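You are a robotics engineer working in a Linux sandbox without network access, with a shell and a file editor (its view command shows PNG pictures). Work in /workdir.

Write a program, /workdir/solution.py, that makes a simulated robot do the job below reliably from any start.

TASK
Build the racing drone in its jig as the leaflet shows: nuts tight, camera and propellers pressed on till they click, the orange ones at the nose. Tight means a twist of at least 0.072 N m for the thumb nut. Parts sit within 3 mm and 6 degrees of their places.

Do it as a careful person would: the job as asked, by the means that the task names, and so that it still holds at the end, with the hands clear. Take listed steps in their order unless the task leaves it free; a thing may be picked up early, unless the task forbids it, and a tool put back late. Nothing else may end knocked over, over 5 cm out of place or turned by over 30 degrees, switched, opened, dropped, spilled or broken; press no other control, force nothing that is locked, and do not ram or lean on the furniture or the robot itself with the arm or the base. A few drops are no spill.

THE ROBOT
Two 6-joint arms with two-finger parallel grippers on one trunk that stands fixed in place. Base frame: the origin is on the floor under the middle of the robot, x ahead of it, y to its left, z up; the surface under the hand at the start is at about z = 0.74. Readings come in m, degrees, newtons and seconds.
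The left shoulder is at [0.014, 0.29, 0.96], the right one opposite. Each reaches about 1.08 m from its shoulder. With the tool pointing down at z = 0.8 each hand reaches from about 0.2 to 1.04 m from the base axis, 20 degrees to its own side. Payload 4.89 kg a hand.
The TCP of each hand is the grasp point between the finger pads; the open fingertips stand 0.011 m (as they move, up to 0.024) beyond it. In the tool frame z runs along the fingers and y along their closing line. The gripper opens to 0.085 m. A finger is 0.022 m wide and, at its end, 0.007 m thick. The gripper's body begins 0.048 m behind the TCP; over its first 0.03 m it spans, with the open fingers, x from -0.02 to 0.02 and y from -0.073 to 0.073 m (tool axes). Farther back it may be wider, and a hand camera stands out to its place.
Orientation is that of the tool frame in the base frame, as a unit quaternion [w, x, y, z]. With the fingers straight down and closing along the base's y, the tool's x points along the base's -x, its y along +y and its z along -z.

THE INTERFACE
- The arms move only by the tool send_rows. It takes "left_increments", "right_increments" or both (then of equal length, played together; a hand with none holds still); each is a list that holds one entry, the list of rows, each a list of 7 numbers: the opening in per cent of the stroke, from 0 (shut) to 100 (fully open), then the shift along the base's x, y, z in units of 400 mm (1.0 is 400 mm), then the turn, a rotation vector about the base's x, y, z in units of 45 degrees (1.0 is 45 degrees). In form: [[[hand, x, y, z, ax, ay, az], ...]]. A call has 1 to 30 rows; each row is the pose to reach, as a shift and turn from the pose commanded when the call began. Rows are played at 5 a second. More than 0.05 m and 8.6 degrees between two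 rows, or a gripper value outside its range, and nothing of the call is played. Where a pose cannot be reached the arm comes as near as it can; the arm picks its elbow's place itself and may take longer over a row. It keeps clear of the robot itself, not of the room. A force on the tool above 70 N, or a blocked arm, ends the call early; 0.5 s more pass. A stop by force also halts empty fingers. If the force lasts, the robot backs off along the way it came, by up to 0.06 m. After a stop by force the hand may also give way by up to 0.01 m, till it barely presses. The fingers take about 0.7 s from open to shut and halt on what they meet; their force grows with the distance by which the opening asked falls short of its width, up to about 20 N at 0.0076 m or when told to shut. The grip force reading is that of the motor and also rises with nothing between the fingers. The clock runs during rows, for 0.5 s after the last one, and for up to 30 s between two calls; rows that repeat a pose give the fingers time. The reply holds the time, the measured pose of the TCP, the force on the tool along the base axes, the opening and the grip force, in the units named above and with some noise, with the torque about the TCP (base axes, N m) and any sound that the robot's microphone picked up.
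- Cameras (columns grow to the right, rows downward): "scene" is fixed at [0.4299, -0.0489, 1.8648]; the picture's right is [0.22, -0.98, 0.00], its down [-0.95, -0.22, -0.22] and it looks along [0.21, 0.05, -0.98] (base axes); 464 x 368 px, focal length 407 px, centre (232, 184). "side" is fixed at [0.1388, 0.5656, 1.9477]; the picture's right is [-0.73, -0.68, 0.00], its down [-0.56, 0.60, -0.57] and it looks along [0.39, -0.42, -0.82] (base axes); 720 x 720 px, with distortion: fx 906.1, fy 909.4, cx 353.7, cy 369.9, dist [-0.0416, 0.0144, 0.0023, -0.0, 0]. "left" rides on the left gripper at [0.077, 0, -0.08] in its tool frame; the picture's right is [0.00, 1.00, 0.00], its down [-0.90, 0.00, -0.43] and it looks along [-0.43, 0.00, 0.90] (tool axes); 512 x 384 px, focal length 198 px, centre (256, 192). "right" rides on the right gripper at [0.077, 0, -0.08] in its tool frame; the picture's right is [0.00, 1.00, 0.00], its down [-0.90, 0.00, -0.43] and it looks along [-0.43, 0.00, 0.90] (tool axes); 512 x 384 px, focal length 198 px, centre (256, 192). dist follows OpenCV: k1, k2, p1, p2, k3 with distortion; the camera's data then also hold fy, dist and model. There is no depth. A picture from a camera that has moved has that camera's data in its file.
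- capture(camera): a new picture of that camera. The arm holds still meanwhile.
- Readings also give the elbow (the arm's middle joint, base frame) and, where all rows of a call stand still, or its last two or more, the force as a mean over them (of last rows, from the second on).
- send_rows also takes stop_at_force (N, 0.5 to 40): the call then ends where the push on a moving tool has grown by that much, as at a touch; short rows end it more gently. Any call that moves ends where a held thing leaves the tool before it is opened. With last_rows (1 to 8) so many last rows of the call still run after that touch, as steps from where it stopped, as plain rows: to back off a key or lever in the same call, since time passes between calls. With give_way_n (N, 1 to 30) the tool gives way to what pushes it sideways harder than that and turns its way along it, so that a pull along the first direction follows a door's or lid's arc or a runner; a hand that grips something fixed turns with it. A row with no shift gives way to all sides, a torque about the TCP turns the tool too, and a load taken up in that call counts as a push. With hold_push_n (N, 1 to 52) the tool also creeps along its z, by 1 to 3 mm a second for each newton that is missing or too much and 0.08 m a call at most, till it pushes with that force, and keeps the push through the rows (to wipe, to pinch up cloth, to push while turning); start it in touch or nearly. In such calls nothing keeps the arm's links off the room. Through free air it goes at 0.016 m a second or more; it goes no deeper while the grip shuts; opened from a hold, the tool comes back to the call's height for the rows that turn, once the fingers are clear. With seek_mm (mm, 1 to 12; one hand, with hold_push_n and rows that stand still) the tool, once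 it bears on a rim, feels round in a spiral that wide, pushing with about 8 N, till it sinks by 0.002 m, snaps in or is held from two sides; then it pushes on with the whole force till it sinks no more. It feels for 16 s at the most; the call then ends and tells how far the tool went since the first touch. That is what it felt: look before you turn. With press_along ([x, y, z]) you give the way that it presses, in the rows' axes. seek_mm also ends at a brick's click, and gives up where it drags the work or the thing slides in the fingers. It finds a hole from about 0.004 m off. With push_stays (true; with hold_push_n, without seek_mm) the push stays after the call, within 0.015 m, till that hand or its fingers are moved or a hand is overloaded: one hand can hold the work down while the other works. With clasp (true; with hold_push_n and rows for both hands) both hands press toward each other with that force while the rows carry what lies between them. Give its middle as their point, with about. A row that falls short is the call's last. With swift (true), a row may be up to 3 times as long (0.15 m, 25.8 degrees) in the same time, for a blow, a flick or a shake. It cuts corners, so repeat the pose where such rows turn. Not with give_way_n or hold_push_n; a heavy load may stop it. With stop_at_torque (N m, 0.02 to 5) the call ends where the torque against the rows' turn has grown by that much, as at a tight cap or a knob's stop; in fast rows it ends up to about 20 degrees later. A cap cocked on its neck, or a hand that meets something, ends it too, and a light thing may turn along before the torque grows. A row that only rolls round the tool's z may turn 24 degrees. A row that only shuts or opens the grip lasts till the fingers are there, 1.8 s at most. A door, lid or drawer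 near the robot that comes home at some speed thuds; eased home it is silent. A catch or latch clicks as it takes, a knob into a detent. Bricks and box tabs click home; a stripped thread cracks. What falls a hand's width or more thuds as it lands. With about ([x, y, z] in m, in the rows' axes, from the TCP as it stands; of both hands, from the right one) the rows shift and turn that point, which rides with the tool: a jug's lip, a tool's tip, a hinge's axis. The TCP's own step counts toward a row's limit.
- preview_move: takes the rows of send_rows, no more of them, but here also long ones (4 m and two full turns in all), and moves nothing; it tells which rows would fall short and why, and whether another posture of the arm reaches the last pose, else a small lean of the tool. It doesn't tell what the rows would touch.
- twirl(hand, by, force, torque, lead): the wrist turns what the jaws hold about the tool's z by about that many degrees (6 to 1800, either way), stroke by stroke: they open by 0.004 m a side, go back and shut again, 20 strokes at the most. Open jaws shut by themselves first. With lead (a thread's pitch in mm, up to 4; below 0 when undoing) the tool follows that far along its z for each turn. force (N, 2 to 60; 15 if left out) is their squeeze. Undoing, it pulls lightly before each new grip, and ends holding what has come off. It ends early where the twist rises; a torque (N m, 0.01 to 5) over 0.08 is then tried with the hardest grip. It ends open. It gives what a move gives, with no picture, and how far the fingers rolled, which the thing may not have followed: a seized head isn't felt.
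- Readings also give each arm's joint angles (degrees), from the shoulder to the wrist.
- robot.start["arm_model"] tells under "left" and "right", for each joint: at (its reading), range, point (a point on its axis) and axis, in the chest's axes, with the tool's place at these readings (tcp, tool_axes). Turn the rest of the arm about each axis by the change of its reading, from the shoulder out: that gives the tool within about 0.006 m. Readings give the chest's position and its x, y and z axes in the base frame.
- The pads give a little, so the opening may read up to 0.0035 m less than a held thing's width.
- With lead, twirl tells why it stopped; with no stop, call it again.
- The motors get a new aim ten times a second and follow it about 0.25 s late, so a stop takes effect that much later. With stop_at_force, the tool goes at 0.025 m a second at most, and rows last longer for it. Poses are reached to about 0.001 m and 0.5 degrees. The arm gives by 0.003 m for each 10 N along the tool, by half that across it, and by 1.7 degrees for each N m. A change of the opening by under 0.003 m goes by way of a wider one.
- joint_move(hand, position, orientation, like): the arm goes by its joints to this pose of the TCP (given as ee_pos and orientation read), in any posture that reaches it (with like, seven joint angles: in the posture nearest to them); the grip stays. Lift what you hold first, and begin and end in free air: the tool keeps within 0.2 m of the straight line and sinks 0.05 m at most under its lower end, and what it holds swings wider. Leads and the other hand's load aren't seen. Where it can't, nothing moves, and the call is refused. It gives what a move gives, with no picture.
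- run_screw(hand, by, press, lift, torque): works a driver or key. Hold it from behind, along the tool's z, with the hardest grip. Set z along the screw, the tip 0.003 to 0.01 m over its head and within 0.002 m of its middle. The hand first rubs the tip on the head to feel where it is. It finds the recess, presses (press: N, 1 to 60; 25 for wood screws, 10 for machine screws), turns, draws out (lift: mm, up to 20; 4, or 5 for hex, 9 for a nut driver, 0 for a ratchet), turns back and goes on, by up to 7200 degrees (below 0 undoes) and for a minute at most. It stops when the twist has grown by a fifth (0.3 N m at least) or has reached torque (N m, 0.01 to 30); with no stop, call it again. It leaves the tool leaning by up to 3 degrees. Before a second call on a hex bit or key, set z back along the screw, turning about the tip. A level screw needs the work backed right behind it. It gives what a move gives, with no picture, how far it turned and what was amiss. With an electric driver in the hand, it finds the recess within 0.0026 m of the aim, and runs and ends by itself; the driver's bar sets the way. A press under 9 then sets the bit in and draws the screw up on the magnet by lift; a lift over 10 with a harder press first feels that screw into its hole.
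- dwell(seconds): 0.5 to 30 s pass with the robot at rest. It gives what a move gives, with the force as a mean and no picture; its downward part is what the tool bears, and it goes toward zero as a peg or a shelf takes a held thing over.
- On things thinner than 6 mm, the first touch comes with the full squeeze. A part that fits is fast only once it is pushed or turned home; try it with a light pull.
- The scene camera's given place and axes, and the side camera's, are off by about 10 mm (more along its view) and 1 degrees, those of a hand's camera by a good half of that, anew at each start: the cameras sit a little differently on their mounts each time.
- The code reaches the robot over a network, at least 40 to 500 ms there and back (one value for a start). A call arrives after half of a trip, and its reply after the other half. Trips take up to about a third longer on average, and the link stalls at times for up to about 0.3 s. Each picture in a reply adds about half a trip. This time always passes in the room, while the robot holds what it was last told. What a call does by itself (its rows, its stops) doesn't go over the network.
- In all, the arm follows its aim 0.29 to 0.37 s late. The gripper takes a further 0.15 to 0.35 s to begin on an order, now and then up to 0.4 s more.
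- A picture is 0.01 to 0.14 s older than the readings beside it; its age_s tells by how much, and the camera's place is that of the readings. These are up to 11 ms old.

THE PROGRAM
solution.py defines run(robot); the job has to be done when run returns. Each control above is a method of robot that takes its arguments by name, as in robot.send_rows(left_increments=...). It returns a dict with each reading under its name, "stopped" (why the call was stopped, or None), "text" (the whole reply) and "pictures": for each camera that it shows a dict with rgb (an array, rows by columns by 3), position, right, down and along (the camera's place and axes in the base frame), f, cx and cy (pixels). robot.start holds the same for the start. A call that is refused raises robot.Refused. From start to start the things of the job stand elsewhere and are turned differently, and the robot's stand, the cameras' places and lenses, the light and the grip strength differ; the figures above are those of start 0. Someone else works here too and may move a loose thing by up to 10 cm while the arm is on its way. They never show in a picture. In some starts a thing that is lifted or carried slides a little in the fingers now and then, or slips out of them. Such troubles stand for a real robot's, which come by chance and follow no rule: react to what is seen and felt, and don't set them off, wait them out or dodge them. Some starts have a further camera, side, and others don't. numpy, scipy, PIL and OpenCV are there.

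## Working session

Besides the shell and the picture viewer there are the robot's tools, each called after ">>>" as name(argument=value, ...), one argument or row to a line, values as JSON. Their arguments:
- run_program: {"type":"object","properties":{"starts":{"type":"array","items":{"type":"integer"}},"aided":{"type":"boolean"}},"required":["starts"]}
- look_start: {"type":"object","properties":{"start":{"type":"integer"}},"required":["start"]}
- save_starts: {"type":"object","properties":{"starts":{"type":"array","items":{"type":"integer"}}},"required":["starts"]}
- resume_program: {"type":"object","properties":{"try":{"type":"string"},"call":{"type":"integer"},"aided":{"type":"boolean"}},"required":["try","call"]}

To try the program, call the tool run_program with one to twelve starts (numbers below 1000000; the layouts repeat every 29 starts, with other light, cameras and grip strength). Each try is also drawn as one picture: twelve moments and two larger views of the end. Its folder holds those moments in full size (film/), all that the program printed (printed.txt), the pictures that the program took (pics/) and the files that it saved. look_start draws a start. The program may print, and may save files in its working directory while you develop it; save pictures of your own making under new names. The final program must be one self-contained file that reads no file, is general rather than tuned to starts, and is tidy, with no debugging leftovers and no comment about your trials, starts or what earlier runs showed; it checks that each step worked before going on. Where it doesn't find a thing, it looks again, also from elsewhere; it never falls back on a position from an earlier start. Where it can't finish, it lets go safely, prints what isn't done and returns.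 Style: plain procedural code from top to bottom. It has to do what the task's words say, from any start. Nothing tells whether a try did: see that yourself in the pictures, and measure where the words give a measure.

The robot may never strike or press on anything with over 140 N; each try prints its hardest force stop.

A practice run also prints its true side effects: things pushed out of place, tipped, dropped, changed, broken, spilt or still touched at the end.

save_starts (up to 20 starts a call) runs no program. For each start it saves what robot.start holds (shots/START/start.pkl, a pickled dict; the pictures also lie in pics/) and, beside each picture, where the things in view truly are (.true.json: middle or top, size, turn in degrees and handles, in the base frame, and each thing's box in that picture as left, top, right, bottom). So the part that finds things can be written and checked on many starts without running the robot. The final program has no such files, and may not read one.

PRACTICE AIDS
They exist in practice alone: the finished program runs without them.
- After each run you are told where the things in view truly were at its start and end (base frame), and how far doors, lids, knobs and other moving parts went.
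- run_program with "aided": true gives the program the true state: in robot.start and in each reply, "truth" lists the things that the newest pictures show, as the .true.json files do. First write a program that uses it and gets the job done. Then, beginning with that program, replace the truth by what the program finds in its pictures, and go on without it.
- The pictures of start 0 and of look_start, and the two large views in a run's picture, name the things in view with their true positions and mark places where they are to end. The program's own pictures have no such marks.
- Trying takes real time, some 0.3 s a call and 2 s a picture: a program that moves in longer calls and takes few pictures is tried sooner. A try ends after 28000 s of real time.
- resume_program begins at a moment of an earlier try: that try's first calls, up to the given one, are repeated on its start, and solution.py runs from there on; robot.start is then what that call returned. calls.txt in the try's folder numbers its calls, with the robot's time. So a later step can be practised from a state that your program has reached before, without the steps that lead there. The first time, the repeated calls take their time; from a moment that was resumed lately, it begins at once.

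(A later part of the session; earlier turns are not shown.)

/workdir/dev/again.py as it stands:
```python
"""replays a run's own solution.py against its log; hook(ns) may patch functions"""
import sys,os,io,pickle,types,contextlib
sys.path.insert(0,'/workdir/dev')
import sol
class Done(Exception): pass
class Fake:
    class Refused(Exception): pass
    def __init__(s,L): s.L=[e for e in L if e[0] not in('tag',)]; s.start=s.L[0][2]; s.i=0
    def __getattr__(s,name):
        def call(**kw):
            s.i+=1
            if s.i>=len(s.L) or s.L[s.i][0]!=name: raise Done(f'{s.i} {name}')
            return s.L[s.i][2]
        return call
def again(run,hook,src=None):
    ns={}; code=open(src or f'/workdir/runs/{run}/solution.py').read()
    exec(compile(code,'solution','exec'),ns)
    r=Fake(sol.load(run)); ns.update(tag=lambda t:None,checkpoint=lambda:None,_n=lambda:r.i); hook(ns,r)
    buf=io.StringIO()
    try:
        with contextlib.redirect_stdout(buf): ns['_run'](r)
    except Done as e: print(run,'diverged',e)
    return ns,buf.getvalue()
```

```bash
cd /workdir; cat > dev/t26.py <<'E'
import sys; sys.path.insert(0,'/workdir/dev')
from again import *
import numpy as np, time
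from collections import Counter
for run in sys.argv[1:]:
    def hook(ns,r):
        def cp(): raise Done('first checkpoint')
        ns['checkpoint']=cp
    t=time.time()
    ns,out=again(run,hook,'/workdir/solution.py')
    W=ns['W']; c=Counter(p['kind'] for p in W['loose'])
    print(run,round(time.time()-t),len(W['loose']),{k:v-ns['LOOKS'][k][0] for k,v in c.items() if v!=ns['LOOKS'][k][0]},[k for k in ns['LOOKS'] if k not in c])
    print('   ',[(np.round(p['frame'][:3,3]).tolist(),bool(ns['is_upright'](p)),round(float(p['score']),2)) for p in W['loose'] if p['kind']=='standoff'])
    print('   low',[(p['kind'],round(float(p['score']),2)) for p in W['loose'] if p['score']<0.55], 'raised',[(p['kind'],round(float(ns['corners_of'](p)[:,2].min()-W['table']),1)) for p in W['loose'] if ns['corners_of'](p)[:,2].min()-W['table']>1])
E
(python dev/t26.py 013_start11 013_start12 013_start13 013_start15 013_start16 013_start17 > tmp/a.txt 2>&1 &  python dev/t26.py 013_start2 013_start3 013_start5 013_start6 013_start7 013_start8 > tmp/b.txt 2>&1; wait); cat tmp/a.txt tmp/b.txt | grep -v diverged
```

```text
013_start11 11 20 {} []
    [([822.0, 3.0, 740.0], True, 0.87), ([720.0, -49.0, 748.0], True, 0.84), ([620.0, -55.0, 750.0], True, 0.73), ([862.0, -286.0, 740.0], True, 0.94)]
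   low [('flight controller', 0.45)] raised [('standoff', 7.8), ('standoff', 9.9)]
013_start12 11 20 {} []
    [([592.0, 41.0, 748.0], True, 0.78), ([699.0, -11.0, 748.0], True, 0.77), ([604.0, -147.0, 740.0], True, 0.77), ([862.0, -472.0, 740.0], True, 0.85)]
   low [] raised [('standoff', 7.8), ('standoff', 7.8)]
013_start13 11 20 {} []
    [([571.0, -17.0, 740.0], True, 0.81), ([632.0, -5.0, 748.0], True, 0.69), ([557.0, -116.0, 740.0], True, 0.83), ([593.0, -484.0, 751.0], True, 0.76)]
   low [('flight controller', 0.4)] raised [('standoff', 7.8), ('standoff', 11.1)]
013_start15 11 20 {} []
    [([738.0, -63.0, 748.0], True, 0.8), ([622.0, -356.0, 743.0], True, 0.69), ([781.0, -206.0, 740.0], True, 0.72), ([751.0, -310.0, 740.0], True, 0.92)]
   low [('arm', 0.35), ('camera', 0.55), ('flight controller', 0.39)] raised [('standoff', 7.8), ('standoff', 3.2)]
013_start16 12 20 {} []
    [([660.0, 161.0, 740.0], True, 0.83), ([507.0, 29.0, 740.0], True, 0.96), ([470.0, -162.0, 740.0], True, 0.88), ([722.0, -364.0, 740.0], True, 0.89)]
   low [] raised []
013_start17 12 20 {} []
    [([740.0, 154.0, 740.0], True, 0.8), ([844.0, -250.0, 740.0], True, 0.77), ([579.0, -371.0, 740.0], True, 0.82), ([917.0, -265.0, 740.0], True, 0.77)]
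   low [('flight controller', 0.5)] raised []
013_start2 10 20 {} []
    [([795.0, -281.0, 740.0], True, 0.76), ([466.0, -286.0, 742.0], True, 0.72), ([415.0, -296.0, 740.0], True, 0.66), ([746.0, -486.0, 740.0], True, 0.88)]
   low [('flight controller', 0.41)] raised [('standoff', 2.5)]
013_start3 12 20 {} []
    [([654.0, -118.0, 746.0], False, 0.94), ([649.0, -350.0, 750.0], True, 0.88), ([600.0, -244.0, 740.0], True, 0.91), ([673.0, -431.0, 740.0], True, 0.96)]
   low [('flight controller', 0.54)] raised [('standoff', 10.4)]
013_start5 11 20 {} []
    [([797.0, 97.0, 740.0], True, 0.81), ([660.0, -475.0, 740.0], True, 0.94), ([748.0, -487.0, 740.0], True, 0.86), ([883.0, -374.0, 740.0], True, 0.76)]
   low [('nut', 0.54), ('flight controller', 0.48)] raised []
013_start6 10 20 {} []
    [([768.0, -81.0, 740.0], True, 0.81), ([501.0, -170.0, 740.0], True, 0.79), ([518.0, -52.0, 748.0], True, 0.64), ([698.0, -482.0, 740.0], True, 0.87)]
   low [('flight controller', 0.5)] raised [('standoff', 7.8)]
013_start7 14 20 {} []
    [([759.0, 80.0, 748.0], True, 0.83), ([650.0, -65.0, 748.0], True, 0.73), ([648.0, -389.0, 740.0], True, 0.94), ([942.0, -256.0, 740.0], True, 0.88)]
   low [] raised [('standoff', 7.8), ('standoff', 7.8)]
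013_start8 13 20 {} []
    [([688.0, -167.0, 748.0], True, 0.77), ([446.0, -83.0, 740.0], True, 0.89), ([620.0, -391.0, 740.0], True, 0.9), ([757.0, -504.0, 740.0], True, 0.91)]
   low [('orange propeller', 0.39), ('orange propeller', 0.45), ('nut', 0.5), ('flight controller', 0.45)] raised [('standoff', 7.8)]
```

>>> run_program(
  starts=[18,20,21,22,24,25,26,28,43,52,48,56],
)

```text
start 18: the program ran to its end; ended at 1344 s after 589 calls; force stops 0; side effects: none; picture: runs/014_start18/film.png
truly, at the start (base frame, m): motor arm middle [0.527, 0.185, 0.757], turned 133.0 degrees; motor arm middle [0.656, 0.432, 0.757], turned 29.0 degrees; motor arm middle [0.767, 0.457, 0.757], turned -105.0 degrees; motor arm middle [0.8, 0.246, 0.757], turned -93.0 degrees; speed controller middle [0.489, 0.042, 0.744], turned 43.0 degrees; flight controller middle [0.515, 0.372, 0.744], turned -9.0 degrees; standoff middle [0.847, -0.318, 0.755], turned 59.0 degrees; standoff middle [0.836, -0.076, 0.755], turned -127.0 degrees; standoff middle [0.765, -0.47, 0.755], turned 66.0 degrees; standoff middle [0.707, -0.06, 0.763], turned -55.0 degrees; top plate middle [0.488, -0.404, 0.745], turned 148.0 degrees; push-on propeller middle [0.49, -0.121, 0.748], turned -107.0 degrees; push-on propeller middle [0.703, -0.207, 0.748], turned -90.0 degrees; push-on propeller middle [0.582, -0.215, 0.748], turned 52.0 degrees; push-on propeller middle [0.75, -0.172, 0.748], turned -86.0 degrees; thumb nut middle [0.656, -0.291, 0.745], turned -67.0 degrees
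truly, at the end (base frame, m): motor arm middle [0.72, 0.076, 0.782], turned 48.0 degrees; motor arm middle [0.723, -0.034, 0.782], turned -44.0 degrees; motor arm middle [0.612, 0.074, 0.782], turned 135.0 degrees; motor arm middle [0.612, -0.034, 0.782], turned -136.0 degrees; speed controller middle [0.677, 0.02, 0.776], turned -89.0 degrees; flight controller middle [0.667, 0.02, 0.785], turned -89.0 degrees; standoff middle [0.633, 0.053, 0.786], turned 69.0 degrees; standoff middle [0.633, -0.014, 0.786], turned -131.0 degrees; standoff middle [0.702, -0.014, 0.786], turned 63.0 degrees; standoff middle [0.7, 0.054, 0.786], turned -46.0 degrees; top plate middle [0.667, 0.019, 0.806], turned 91.0 degrees; push-on propeller middle [0.579, 0.108, 0.799], turned -43.0 degrees; push-on propeller middle [0.752, 0.112, 0.799], turned -136.0 degrees; push-on propeller middle [0.577, -0.067, 0.799], turned 46.0 degrees; push-on propeller middle [0.757, -0.067, 0.799], turned -43.0 degrees; thumb nut middle [0.701, 0.054, 0.809], turned -87.0 degrees
MB 194 real 2769 cpu 52 The drone is built.

start 20: the program ran to its end; ended at 1169 s after 498 calls; force stops 0; side effects: none; picture: runs/014_start20/film.png
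truly, at the start (base frame, m): motor arm middle [0.452, 0.229, 0.757], turned -24.0 degrees; motor arm middle [0.491, 0.101, 0.757], turned -47.0 degrees; motor arm middle [0.822, 0.316, 0.757], turned 167.0 degrees; motor arm middle [0.811, 0.035, 0.757], turned 66.0 degrees; speed controller middle [0.696, 0.25, 0.744], turned 117.0 degrees; flight controller middle [0.454, 0.338, 0.744], turned 72.0 degrees; standoff middle [0.949, -0.397, 0.755], turned 3.0 degrees; standoff middle [0.687, 0.124, 0.763], turned 35.0 degrees; standoff middle [0.572, -0.422, 0.755], turned -53.0 degrees; standoff middle [0.731, -0.267, 0.755], turned 158.0 degrees; top plate middle [0.626, -0.334, 0.745], turned -88.0 degrees; push-on propeller middle [0.477, -0.121, 0.748], turned 51.0 degrees; push-on propeller middle [0.685, -0.186, 0.748], turned -86.0 degrees; push-on propeller middle [0.607, -0.186, 0.748], turned -116.0 degrees; push-on propeller middle [0.753, -0.173, 0.748], turned 78.0 degrees; thumb nut middle [0.762, -0.277, 0.745], turned 149.0 degrees
truly, at the end (base frame, m): motor arm middle [0.613, 0.075, 0.782], turned 135.0 degrees; motor arm middle [0.721, -0.035, 0.782], turned -45.0 degrees; motor arm middle [0.612, -0.034, 0.782], turned -136.0 degrees; motor arm middle [0.722, 0.074, 0.782], turned 46.0 degrees; speed controller middle [0.677, 0.02, 0.776], turned -91.0 degrees; flight controller middle [0.667, 0.02, 0.785], turned -91.0 degrees; standoff middle [0.633, -0.014, 0.786], turned 4.0 degrees; standoff middle [0.701, 0.054, 0.786], turned 33.0 degrees; standoff middle [0.701, -0.015, 0.786], turned -52.0 degrees; standoff middle [0.634, 0.054, 0.786], turned 154.0 degrees; top plate middle [0.667, 0.02, 0.806], turned -91.0 degrees; push-on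 propeller middle [0.578, -0.067, 0.799], turned 45.0 degrees; push-on propeller middle [0.755, -0.069, 0.799], turned -45.0 degrees; push-on propeller middle [0.58, 0.108, 0.799], turned -45.0 degrees; push-on propeller middle [0.755, 0.109, 0.799], turned 44.0 degrees; thumb nut middle [0.702, 0.053, 0.809], turned 125.0 degrees
MB 191 real 2572 cpu 47 The drone is built.

start 21: the program ran to its end; ended at 1102 s after 519 calls; force stops 0; side effects: none; picture: runs/014_start21/film.png
truly, at the start (base frame, m): motor arm middle [0.412, 0.0, 0.757], turned -38.0 degrees; motor arm middle [0.367, 0.177, 0.757], turned 104.0 degrees; motor arm middle [0.795, 0.438, 0.757], turned -105.0 degrees; motor arm middle [0.652, 0.315, 0.757], turned 77.0 degrees; speed controller middle [0.477, 0.194, 0.744], turned 16.0 degrees; flight controller middle [0.658, 0.181, 0.744], turned -125.0 degrees; standoff middle [0.476, -0.154, 0.755], turned 179.0 degrees; standoff middle [0.715, -0.006, 0.763], turned 20.0 degrees; standoff middle [0.665, -0.36, 0.755], turned -133.0 degrees; standoff middle [0.733, -0.198, 0.755], turned 165.0 degrees; top plate middle [0.887, -0.335, 0.745], turned 52.0 degrees; push-on propeller middle [0.444, -0.226, 0.748], turned -26.0 degrees; push-on propeller middle [0.653, -0.207, 0.748], turned -88.0 degrees; push-on propeller middle [0.537, -0.186, 0.748], turned -93.0 degrees; push-on propeller middle [0.691, -0.195, 0.748], turned -88.0 degrees; thumb nut middle [0.771, -0.345, 0.745], turned -78.0 degrees
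truly, at the end (base frame, m): motor arm middle [0.672, -0.035, 0.782], turned -45.0 degrees; motor arm middle [0.564, 0.076, 0.782], turned 134.0 degrees; motor arm middle [0.562, -0.034, 0.782], turned -135.0 degrees; motor arm middle [0.673, 0.074, 0.782], turned 43.0 degrees; speed controller middle [0.627, 0.02, 0.776], turned -91.0 degrees; flight controller middle [0.617, 0.02, 0.785], turned -91.0 degrees; standoff middle [0.584, 0.055, 0.786], turned 173.0 degrees; standoff middle [0.651, 0.054, 0.786], turned 19.0 degrees; standoff middle [0.651, -0.014, 0.786], turned -138.0 degrees; standoff middle [0.582, -0.014, 0.786], turned 158.0 degrees; top plate middle [0.617, 0.02, 0.806], turned 89.0 degrees; push-on propeller middle [0.531, 0.11, 0.799], turned -45.0 degrees; push-on propeller middle [0.707, 0.106, 0.799], turned -135.0 degrees; push-on propeller middle [0.528, -0.068, 0.799], turned -136.0 degrees; push-on propeller middle [0.705, -0.068, 0.799], turned -46.0 degrees; thumb nut middle [0.583, 0.055, 0.809], turned -92.0 degrees
MB 192 real 2462 cpu 46 The drone is built.

start 22: the program ran to its end; ended at 661 s after 326 calls; force stops 0; side effects: none; picture: runs/014_start22/film.png
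truly, at the start (base frame, m): motor arm middle [0.619, 0.384, 0.757], turned -33.0 degrees; motor arm middle [0.801, 0.462, 0.757], turned -177.0 degrees; motor arm middle [0.616, 0.254, 0.757], turned 64.0 degrees; motor arm middle [0.895, 0.365, 0.757], turned -130.0 degrees; speed controller middle [0.473, 0.049, 0.744], turned -4.0 degrees; flight controller middle [0.818, 0.189, 0.744], turned -168.0 degrees; standoff middle [0.659, -0.38, 0.755], turned -96.0 degrees; standoff middle [0.825, -0.425, 0.755], turned 86.0 degrees; standoff middle [0.847, -0.019, 0.755], turned -93.0 degrees; standoff middle [0.844, -0.072, 0.755], turned 26.0 degrees; top plate middle [0.463, -0.291, 0.745], turned 52.0 degrees; push-on propeller middle [0.576, -0.219, 0.748], turned 91.0 degrees; push-on propeller middle [0.691, -0.213, 0.748], turned -83.0 degrees; push-on propeller middle [0.648, -0.198, 0.748], turned -89.0 degrees; push-on propeller middle [0.75, -0.177, 0.748], turned -100.0 degrees; thumb nut middle [0.613, -0.241, 0.745], turned 123.0 degrees
truly, at the end (base frame, m): motor arm middle [0.721, -0.035, 0.782], turned -45.0 degrees; motor arm middle [0.612, 0.074, 0.782], turned 135.0 degrees; motor arm middle [0.722, 0.074, 0.782], turned 44.0 degrees; motor arm middle [0.611, -0.033, 0.782], turned -138.0 degrees; speed controller middle [0.676, 0.019, 0.775], turned -90.0 degrees; flight controller middle [0.667, 0.02, 0.784], turned -90.0 degrees; standoff middle [0.659, -0.38, 0.755], turned -96.0 degrees; standoff middle [0.825, -0.425, 0.755], turned 86.0 degrees; standoff middle [0.847, -0.019, 0.755], turned -93.0 degrees; standoff middle [0.844, -0.072, 0.755], turned 26.0 degrees; top plate middle [0.463, -0.291, 0.745], turned 52.0 degrees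; push-on propeller middle [0.576, -0.219, 0.748], turned 91.0 degrees; push-on propeller middle [0.691, -0.213, 0.748], turned -83.0 degrees; push-on propeller middle [0.648, -0.198, 0.748], turned -89.0 degrees; push-on propeller middle [0.75, -0.177, 0.748], turned -100.0 degrees; thumb nut middle [0.613, -0.241, 0.745], turned 123.0 degrees
MB 193 real 805 cpu 53 Not done: standoff, standoff, standoff, standoff, top plate, nut, nut, nut, nut, teal propeller, teal propeller, orange propeller, orange propeller

start 24: the program ran to its end; ended at 1193 s after 577 calls; force stops 0; side effects: none; picture: runs/014_start24/film.png
truly, at the start (base frame, m): motor arm middle [0.4, 0.109, 0.757], turned -12.0 degrees; motor arm middle [0.603, 0.226, 0.757], turned 108.0 degrees; motor arm middle [0.827, 0.39, 0.757], turned 132.0 degrees; motor arm middle [0.709, 0.219, 0.757], turned 89.0 degrees; speed controller middle [0.634, 0.386, 0.744], turned 169.0 degrees; flight controller middle [0.504, 0.283, 0.744], turned -112.0 degrees; standoff middle [0.755, -0.372, 0.765], turned 123.0 degrees; standoff middle [0.788, -0.376, 0.755], turned -85.0 degrees; standoff middle [0.683, -0.106, 0.763], turned 2.0 degrees; standoff middle [0.55, -0.246, 0.755], turned -175.0 degrees; top plate middle [0.717, -0.531, 0.745], turned -15.0 degrees; push-on propeller middle [0.528, -0.368, 0.748], turned -15.0 degrees; push-on propeller middle [0.646, -0.239, 0.748], turned -84.0 degrees; push-on propeller middle [0.465, -0.127, 0.748], turned -62.0 degrees; push-on propeller middle [0.706, -0.259, 0.748], turned -88.0 degrees; thumb nut middle [0.657, -0.408, 0.745], turned -99.0 degrees
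truly, at the end (base frame, m): motor arm middle [0.673, -0.083, 0.782], turned -42.0 degrees; motor arm middle [0.562, -0.084, 0.782], turned -135.0 degrees; motor arm middle [0.563, 0.025, 0.782], turned 134.0 degrees; motor arm middle [0.67, 0.025, 0.782], turned 46.0 degrees; speed controller middle [0.627, -0.03, 0.776], turned -91.0 degrees; flight controller middle [0.617, -0.03, 0.785], turned -91.0 degrees; standoff middle [0.651, -0.064, 0.786], turned 117.0 degrees; standoff middle [0.583, -0.064, 0.786], turned -71.0 degrees; standoff middle [0.651, 0.004, 0.786], turned 8.0 degrees; standoff middle [0.583, 0.004, 0.786], turned -171.0 degrees; top plate middle [0.617, -0.031, 0.806], turned 90.0 degrees; push-on propeller middle [0.528, -0.118, 0.799], turned 45.0 degrees; push-on propeller middle [0.708, -0.116, 0.799], turned -44.0 degrees; push-on propeller middle [0.529, 0.059, 0.799], turned -44.0 degrees; push-on propeller middle [0.704, 0.06, 0.799], turned -134.0 degrees; thumb nut middle [0.583, 0.004, 0.809], turned -122.0 degrees
MB 193 real 2506 cpu 54 The drone is built.

start 25: the program ran to its end; ended at 1139 s after 549 calls; force stops 0; side effects: none; picture: runs/014_start25/film.png
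truly, at the start (base frame, m): motor arm middle [0.527, 0.178, 0.757], turned -41.0 degrees; motor arm middle [0.847, 0.463, 0.757], turned -71.0 degrees; motor arm middle [0.497, 0.316, 0.757], turned -114.0 degrees; motor arm middle [0.824, 0.312, 0.757], turned -8.0 degrees; speed controller middle [0.832, 0.201, 0.744], turned 12.0 degrees; flight controller middle [0.695, 0.384, 0.744], turned -78.0 degrees; standoff middle [0.836, -0.311, 0.755], turned 77.0 degrees; standoff middle [0.769, 0.125, 0.763], turned -116.0 degrees; standoff middle [0.87, -0.046, 0.755], turned 27.0 degrees; standoff middle [0.947, -0.251, 0.755], turned -91.0 degrees; top plate middle [0.506, -0.144, 0.745], turned 143.0 degrees; push-on propeller middle [0.63, -0.18, 0.748], turned -102.0 degrees; push-on propeller middle [0.75, -0.211, 0.748], turned -97.0 degrees; push-on propeller middle [0.688, -0.176, 0.748], turned -91.0 degrees; push-on propeller middle [0.802, -0.175, 0.748], turned -79.0 degrees; thumb nut middle [0.776, -0.33, 0.745], turned -18.0 degrees
truly, at the end (base frame, m): motor arm middle [0.773, -0.034, 0.782], turned -43.0 degrees; motor arm middle [0.662, 0.073, 0.782], turned 137.0 degrees; motor arm middle [0.662, -0.034, 0.782], turned -137.0 degrees; motor arm middle [0.771, 0.075, 0.782], turned 46.0 degrees; speed controller middle [0.728, 0.02, 0.776], turned -90.0 degrees; flight controller middle [0.717, 0.019, 0.785], turned -90.0 degrees; standoff middle [0.683, 0.054, 0.786], turned 84.0 degrees; standoff middle [0.751, 0.054, 0.786], turned -114.0 degrees; standoff middle [0.683, -0.014, 0.786], turned 23.0 degrees; standoff middle [0.752, -0.014, 0.786], turned -89.0 degrees; top plate middle [0.717, 0.02, 0.806], turned 90.0 degrees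; push-on propeller middle [0.627, -0.066, 0.799], turned -134.0 degrees; push-on propeller middle [0.804, 0.11, 0.799], turned -134.0 degrees; push-on propeller middle [0.627, 0.105, 0.799], turned -44.0 degrees; push-on propeller middle [0.808, -0.066, 0.799], turned -44.0 degrees; thumb nut middle [0.751, 0.054, 0.809], turned -43.0 degrees
MB 192 real 2681 cpu 50 The drone is built.

start 26: the program ran to its end; ended at 1224 s after 528 calls; force stops 0; side effects: none; picture: runs/014_start26/film.png
truly, at the start (base frame, m): motor arm middle [0.538, 0.158, 0.757], turned -57.0 degrees; motor arm middle [0.629, 0.401, 0.757], turned 5.0 degrees; motor arm middle [0.726, 0.298, 0.757], turned 97.0 degrees; motor arm middle [0.887, 0.251, 0.757], turned 172.0 degrees; speed controller middle [0.657, 0.223, 0.744], turned 7.0 degrees; flight controller middle [0.837, 0.465, 0.744], turned -136.0 degrees; standoff middle [0.928, -0.416, 0.755], turned 54.0 degrees; standoff middle [0.871, -0.068, 0.755], turned 87.0 degrees; standoff middle [0.75, -0.434, 0.755], turned -65.0 degrees; standoff middle [0.661, -0.427, 0.755], turned -116.0 degrees; top plate middle [0.475, -0.332, 0.745], turned -36.0 degrees; push-on propeller middle [0.593, -0.192, 0.748], turned -23.0 degrees; push-on propeller middle [0.749, -0.181, 0.748], turned -84.0 degrees; push-on propeller middle [0.705, -0.181, 0.748], turned -90.0 degrees; push-on propeller middle [0.816, -0.258, 0.748], turned 93.0 degrees; thumb nut middle [0.668, -0.31, 0.745], turned 59.0 degrees
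truly, at the end (base frame, m): motor arm middle [0.663, -0.034, 0.782], turned -136.0 degrees; motor arm middle [0.773, -0.034, 0.782], turned -43.0 degrees; motor arm middle [0.771, 0.075, 0.782], turned 46.0 degrees; motor arm middle [0.663, 0.074, 0.782], turned 136.0 degrees; speed controller middle [0.727, 0.02, 0.776], turned -89.0 degrees; flight controller middle [0.717, 0.02, 0.785], turned -89.0 degrees; standoff middle [0.683, -0.014, 0.786], turned 47.0 degrees; standoff middle [0.751, 0.055, 0.786], turned 92.0 degrees; standoff middle [0.752, -0.014, 0.786], turned -63.0 degrees; standoff middle [0.683, 0.054, 0.786], turned -113.0 degrees; top plate middle [0.717, 0.02, 0.806], turned -90.0 degrees; push-on propeller middle [0.629, 0.107, 0.799], turned -44.0 degrees; push-on propeller middle [0.804, 0.11, 0.799], turned -135.0 degrees; push-on propeller middle [0.628, -0.068, 0.799], turned -135.0 degrees; push-on propeller middle [0.808, -0.066, 0.799], turned 136.0 degrees; thumb nut middle [0.751, 0.054, 0.809], turned 44.0 degrees
MB 193 real 2662 cpu 46 The drone is built.

start 28: the program ran to its end; ended at 1084 s after 528 calls; force stops 0; side effects: none; picture: runs/014_start28/film.png
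truly, at the start (base frame, m): motor arm middle [0.415, 0.009, 0.757], turned 49.0 degrees; motor arm middle [0.611, 0.151, 0.757], turned 121.0 degrees; motor arm middle [0.373, 0.176, 0.757], turned 60.0 degrees; motor arm middle [0.716, 0.315, 0.757], turned -68.0 degrees; speed controller middle [0.59, 0.314, 0.744], turned 48.0 degrees; flight controller middle [0.775, 0.003, 0.744], turned -90.0 degrees; standoff middle [0.821, -0.448, 0.755], turned 90.0 degrees; standoff middle [0.443, -0.087, 0.755], turned 153.0 degrees; standoff middle [0.785, 0.004, 0.764], turned 137.0 degrees; standoff middle [0.594, -0.425, 0.755], turned 0.0 degrees; top plate middle [0.515, -0.405, 0.745], turned -93.0 degrees; push-on propeller middle [0.47, -0.238, 0.748], turned -42.0 degrees; push-on propeller middle [0.646, -0.228, 0.748], turned -100.0 degrees; push-on propeller middle [0.584, -0.222, 0.748], turned -85.0 degrees; push-on propeller middle [0.711, -0.237, 0.748], turned -85.0 degrees; thumb nut middle [0.56, -0.317, 0.745], turned -142.0 degrees
truly, at the end (base frame, m): motor arm middle [0.562, -0.085, 0.782], turned -135.0 degrees; motor arm middle [0.672, 0.023, 0.782], turned 44.0 degrees; motor arm middle [0.562, 0.023, 0.782], turned 136.0 degrees; motor arm middle [0.672, -0.085, 0.782], turned -45.0 degrees; speed controller middle [0.627, -0.031, 0.776], turned -91.0 degrees; flight controller middle [0.618, -0.031, 0.785], turned -90.0 degrees; standoff middle [0.651, -0.065, 0.786], turned 96.0 degrees; standoff middle [0.583, -0.064, 0.786], turned 156.0 degrees; standoff middle [0.651, 0.003, 0.786], turned 137.0 degrees; standoff middle [0.584, 0.003, 0.786], turned -5.0 degrees; top plate middle [0.617, -0.03, 0.806], turned -90.0 degrees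; push-on propeller middle [0.528, 0.056, 0.799], turned -45.0 degrees; push-on propeller middle [0.706, 0.057, 0.799], turned -134.0 degrees; push-on propeller middle [0.528, -0.118, 0.799], turned -135.0 degrees; push-on propeller middle [0.706, -0.119, 0.799], turned -45.0 degrees; thumb nut middle [0.652, 0.003, 0.809], turned -163.0 degrees
MB 193 real 2667 cpu 52 The drone is built.

start 43: the program ran to its end; ended at 1255 s after 600 calls; force stops 0; side effects: none; picture: runs/014_start43/film.png
truly, at the start (base frame, m): motor arm middle [0.652, 0.242, 0.757], turned -27.0 degrees; motor arm middle [0.371, 0.129, 0.757], turned -13.0 degrees; motor arm middle [0.74, 0.426, 0.757], turned -177.0 degrees; motor arm middle [0.796, 0.177, 0.757], turned 88.0 degrees; speed controller middle [0.878, 0.388, 0.744], turned 139.0 degrees; flight controller middle [0.533, 0.342, 0.744], turned -107.0 degrees; standoff middle [0.533, -0.281, 0.755], turned -175.0 degrees; standoff middle [0.707, -0.063, 0.763], turned 28.0 degrees; standoff middle [0.602, -0.308, 0.755], turned -82.0 degrees; standoff middle [0.71, -0.11, 0.755], turned -160.0 degrees; top plate middle [0.482, -0.155, 0.745], turned 162.0 degrees; push-on propeller middle [0.603, -0.178, 0.748], turned -83.0 degrees; push-on propeller middle [0.704, -0.23, 0.748], turned -85.0 degrees; push-on propeller middle [0.653, -0.172, 0.748], turned -99.0 degrees; push-on propeller middle [0.752, -0.225, 0.748], turned -95.0 degrees; thumb nut middle [0.864, -0.234, 0.745], turned -97.0 degrees
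truly, at the end (base frame, m): motor arm middle [0.612, 0.074, 0.782], turned 136.0 degrees; motor arm middle [0.723, -0.033, 0.782], turned -43.0 degrees; motor arm middle [0.612, -0.034, 0.782], turned -136.0 degrees; motor arm middle [0.72, 0.076, 0.782], turned 48.0 degrees; speed controller middle [0.677, 0.02, 0.776], turned -90.0 degrees; flight controller middle [0.667, 0.021, 0.785], turned -90.0 degrees; standoff middle [0.702, -0.014, 0.786], turned -170.0 degrees; standoff middle [0.7, 0.054, 0.786], turned 26.0 degrees; standoff middle [0.633, 0.053, 0.786], turned -81.0 degrees; standoff middle [0.633, -0.014, 0.786], turned -155.0 degrees; top plate middle [0.667, 0.02, 0.806], turned 90.0 degrees; push-on propeller middle [0.578, -0.067, 0.799], turned -134.0 degrees; push-on propeller middle [0.757, -0.066, 0.799], turned -43.0 degrees; push-on propeller middle [0.578, 0.107, 0.799], turned -44.0 degrees; push-on propeller middle [0.752, 0.112, 0.799], turned -134.0 degrees; thumb nut middle [0.701, -0.014, 0.809], turned -164.0 degrees
MB 190 real 2625 cpu 53 The drone is built.

start 52: the program ran to its end; ended at 431 s after 205 calls; force stops 0; side effects: none; picture: runs/014_start52/film.png
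truly, at the start (base frame, m): motor arm middle [0.557, 0.153, 0.757], turned 24.0 degrees; motor arm middle [0.602, 0.269, 0.757], turned -9.0 degrees; motor arm middle [0.882, 0.367, 0.757], turned 163.0 degrees; motor arm middle [0.906, 0.215, 0.757], turned -75.0 degrees; speed controller middle [0.617, 0.353, 0.744], turned 65.0 degrees; flight controller middle [0.745, 0.176, 0.744], turned -109.0 degrees; standoff middle [0.69, -0.391, 0.755], turned 70.0 degrees; standoff middle [0.826, -0.323, 0.746], turned -85.0 degrees; standoff middle [0.611, -0.361, 0.755], turned -97.0 degrees; standoff middle [0.806, -0.051, 0.763], turned 122.0 degrees; top plate middle [0.763, -0.327, 0.745], turned -87.0 degrees; push-on propeller middle [0.652, -0.18, 0.748], turned -79.0 degrees; push-on propeller middle [0.791, -0.193, 0.748], turned -88.0 degrees; push-on propeller middle [0.716, -0.188, 0.748], turned -76.0 degrees; push-on propeller middle [0.852, -0.185, 0.748], turned 85.0 degrees; thumb nut middle [0.867, -0.308, 0.745], turned 77.0 degrees
truly, at the end (base frame, m): motor arm middle [0.821, 0.075, 0.782], turned 45.0 degrees; motor arm middle [0.821, -0.034, 0.782], turned -46.0 degrees; motor arm middle [0.712, 0.075, 0.782], turned 135.0 degrees; motor arm middle [0.712, -0.034, 0.782], turned -135.0 degrees; speed controller middle [0.777, 0.02, 0.775], turned -90.0 degrees; flight controller middle [0.766, 0.021, 0.784], turned -90.0 degrees; standoff middle [0.69, -0.391, 0.755], turned 70.0 degrees; standoff middle [0.826, -0.323, 0.746], turned -85.0 degrees; standoff middle [0.611, -0.361, 0.755], turned -97.0 degrees; standoff middle [0.623, 0.003, 0.755], turned 122.0 degrees; top plate middle [0.763, -0.327, 0.745], turned -87.0 degrees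; push-on propeller middle [0.652, -0.18, 0.748], turned -79.0 degrees; push-on propeller middle [0.791, -0.193, 0.748], turned -88.0 degrees; push-on propeller middle [0.716, -0.188, 0.748], turned -76.0 degrees; push-on propeller middle [0.852, -0.185, 0.748], turned 85.0 degrees; thumb nut middle [0.867, -0.308, 0.745], turned 77.0 degrees
MB 194 real 520 cpu 25 Not done: camera, standoff, standoff, standoff, standoff, top plate, nut, nut, nut, nut, teal propeller, teal propeller, orange propeller, orange propeller

start 48: the program ran to its end; ended at 1365 s after 606 calls; force stops 0; side effects: none; picture: runs/014_start48/film.png
truly, at the start (base frame, m): motor arm middle [0.593, 0.168, 0.757], turned 10.0 degrees; motor arm middle [0.488, 0.271, 0.757], turned 30.0 degrees; motor arm middle [1.01, 0.299, 0.757], turned 173.0 degrees; motor arm middle [0.946, 0.466, 0.757], turned -88.0 degrees; speed controller middle [0.884, 0.356, 0.744], turned 16.0 degrees; flight controller middle [0.76, 0.196, 0.744], turned 43.0 degrees; standoff middle [0.869, -0.285, 0.765], turned -67.0 degrees; standoff middle [0.746, -0.467, 0.755], turned -124.0 degrees; standoff middle [0.733, -0.05, 0.763], turned 13.0 degrees; standoff middle [0.75, -0.306, 0.755], turned 14.0 degrees; top plate middle [0.707, -0.373, 0.745], turned 94.0 degrees; push-on propeller middle [0.577, -0.209, 0.748], turned 48.0 degrees; push-on propeller middle [0.75, -0.174, 0.748], turned -82.0 degrees; push-on propeller middle [0.688, -0.177, 0.748], turned -91.0 degrees; push-on propeller middle [0.797, -0.207, 0.748], turned -93.0 degrees; thumb nut middle [0.941, -0.274, 0.745], turned 152.0 degrees
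truly, at the end (base frame, m): motor arm middle [0.771, -0.035, 0.782], turned -45.0 degrees; motor arm middle [0.773, 0.073, 0.782], turned 43.0 degrees; motor arm middle [0.663, 0.075, 0.782], turned 135.0 degrees; motor arm middle [0.662, -0.034, 0.782], turned -134.0 degrees; speed controller middle [0.727, 0.02, 0.776], turned -91.0 degrees; flight controller middle [0.717, 0.021, 0.785], turned -91.0 degrees; standoff middle [0.683, -0.013, 0.786], turned -66.0 degrees; standoff middle [0.75, -0.014, 0.786], turned -129.0 degrees; standoff middle [0.752, 0.054, 0.786], turned 12.0 degrees; standoff middle [0.683, 0.055, 0.786], turned 14.0 degrees; top plate middle [0.717, 0.021, 0.806], turned 89.0 degrees; push-on propeller middle [0.63, 0.109, 0.799], turned 134.0 degrees; push-on propeller middle [0.805, -0.069, 0.799], turned -46.0 degrees; push-on propeller middle [0.629, -0.068, 0.799], turned -136.0 degrees; push-on propeller middle [0.808, 0.105, 0.799], turned -136.0 degrees; thumb nut middle [0.752, 0.054, 0.809], turned 124.0 degrees
MB 191 real 2810 cpu 54 The drone is built.

start 56: the program ran to its end; ended at 583 s after 349 calls; force stops 0; side effects: none; picture: runs/014_start56/film.png
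truly, at the start (base frame, m): motor arm middle [1.064, 0.275, 0.757], turned 86.0 degrees; motor arm middle [0.619, 0.264, 0.757], turned 146.0 degrees; motor arm middle [0.773, 0.208, 0.757], turned 101.0 degrees; motor arm middle [0.913, 0.092, 0.757], turned 100.0 degrees; speed controller middle [0.755, 0.389, 0.744], turned -24.0 degrees; flight controller middle [0.638, 0.162, 0.744], turned -9.0 degrees; standoff middle [0.765, 0.106, 0.755], turned -138.0 degrees; standoff middle [0.702, 0.048, 0.763], turned -11.0 degrees; standoff middle [0.92, -0.07, 0.755], turned -36.0 degrees; standoff middle [0.945, -0.169, 0.755], turned -54.0 degrees; top plate middle [0.665, -0.503, 0.745], turned 139.0 degrees; push-on propeller middle [0.521, -0.196, 0.748], turned 127.0 degrees; push-on propeller middle [0.801, -0.269, 0.748], turned -96.0 degrees; push-on propeller middle [0.636, -0.211, 0.748], turned -140.0 degrees; push-on propeller middle [0.861, -0.284, 0.748], turned -97.0 degrees; thumb nut middle [0.781, -0.422, 0.745], turned 126.0 degrees
truly, at the end (base frame, m): motor arm middle [0.712, 0.024, 0.782], turned 135.0 degrees; motor arm middle [0.821, -0.085, 0.782], turned -45.0 degrees; motor arm middle [0.821, 0.024, 0.782], turned 45.0 degrees; motor arm middle [0.713, -0.085, 0.782], turned -135.0 degrees; speed controller middle [0.777, -0.03, 0.775], turned -90.0 degrees; flight controller middle [0.767, -0.03, 0.784], turned -90.0 degrees; standoff middle [0.733, 0.003, 0.786], turned -133.0 degrees; standoff middle [0.801, 0.004, 0.786], turned -12.0 degrees; standoff middle [0.92, -0.07, 0.755], turned -36.0 degrees; standoff middle [0.945, -0.169, 0.755], turned -54.0 degrees; top plate middle [0.665, -0.503, 0.745], turned 139.0 degrees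; push-on propeller middle [0.521, -0.196, 0.748], turned 127.0 degrees; push-on propeller middle [0.801, -0.269, 0.748], turned -96.0 degrees; push-on propeller middle [0.636, -0.211, 0.748], turned -140.0 degrees; push-on propeller middle [0.861, -0.284, 0.748], turned -97.0 degrees; thumb nut middle [0.781, -0.422, 0.745], turned 126.0 degrees
MB 192 real 809 cpu 44 Not done: standoff, standoff, top plate, nut, nut, nut, nut, teal propeller, teal propeller, orange propeller, orange propeller
```

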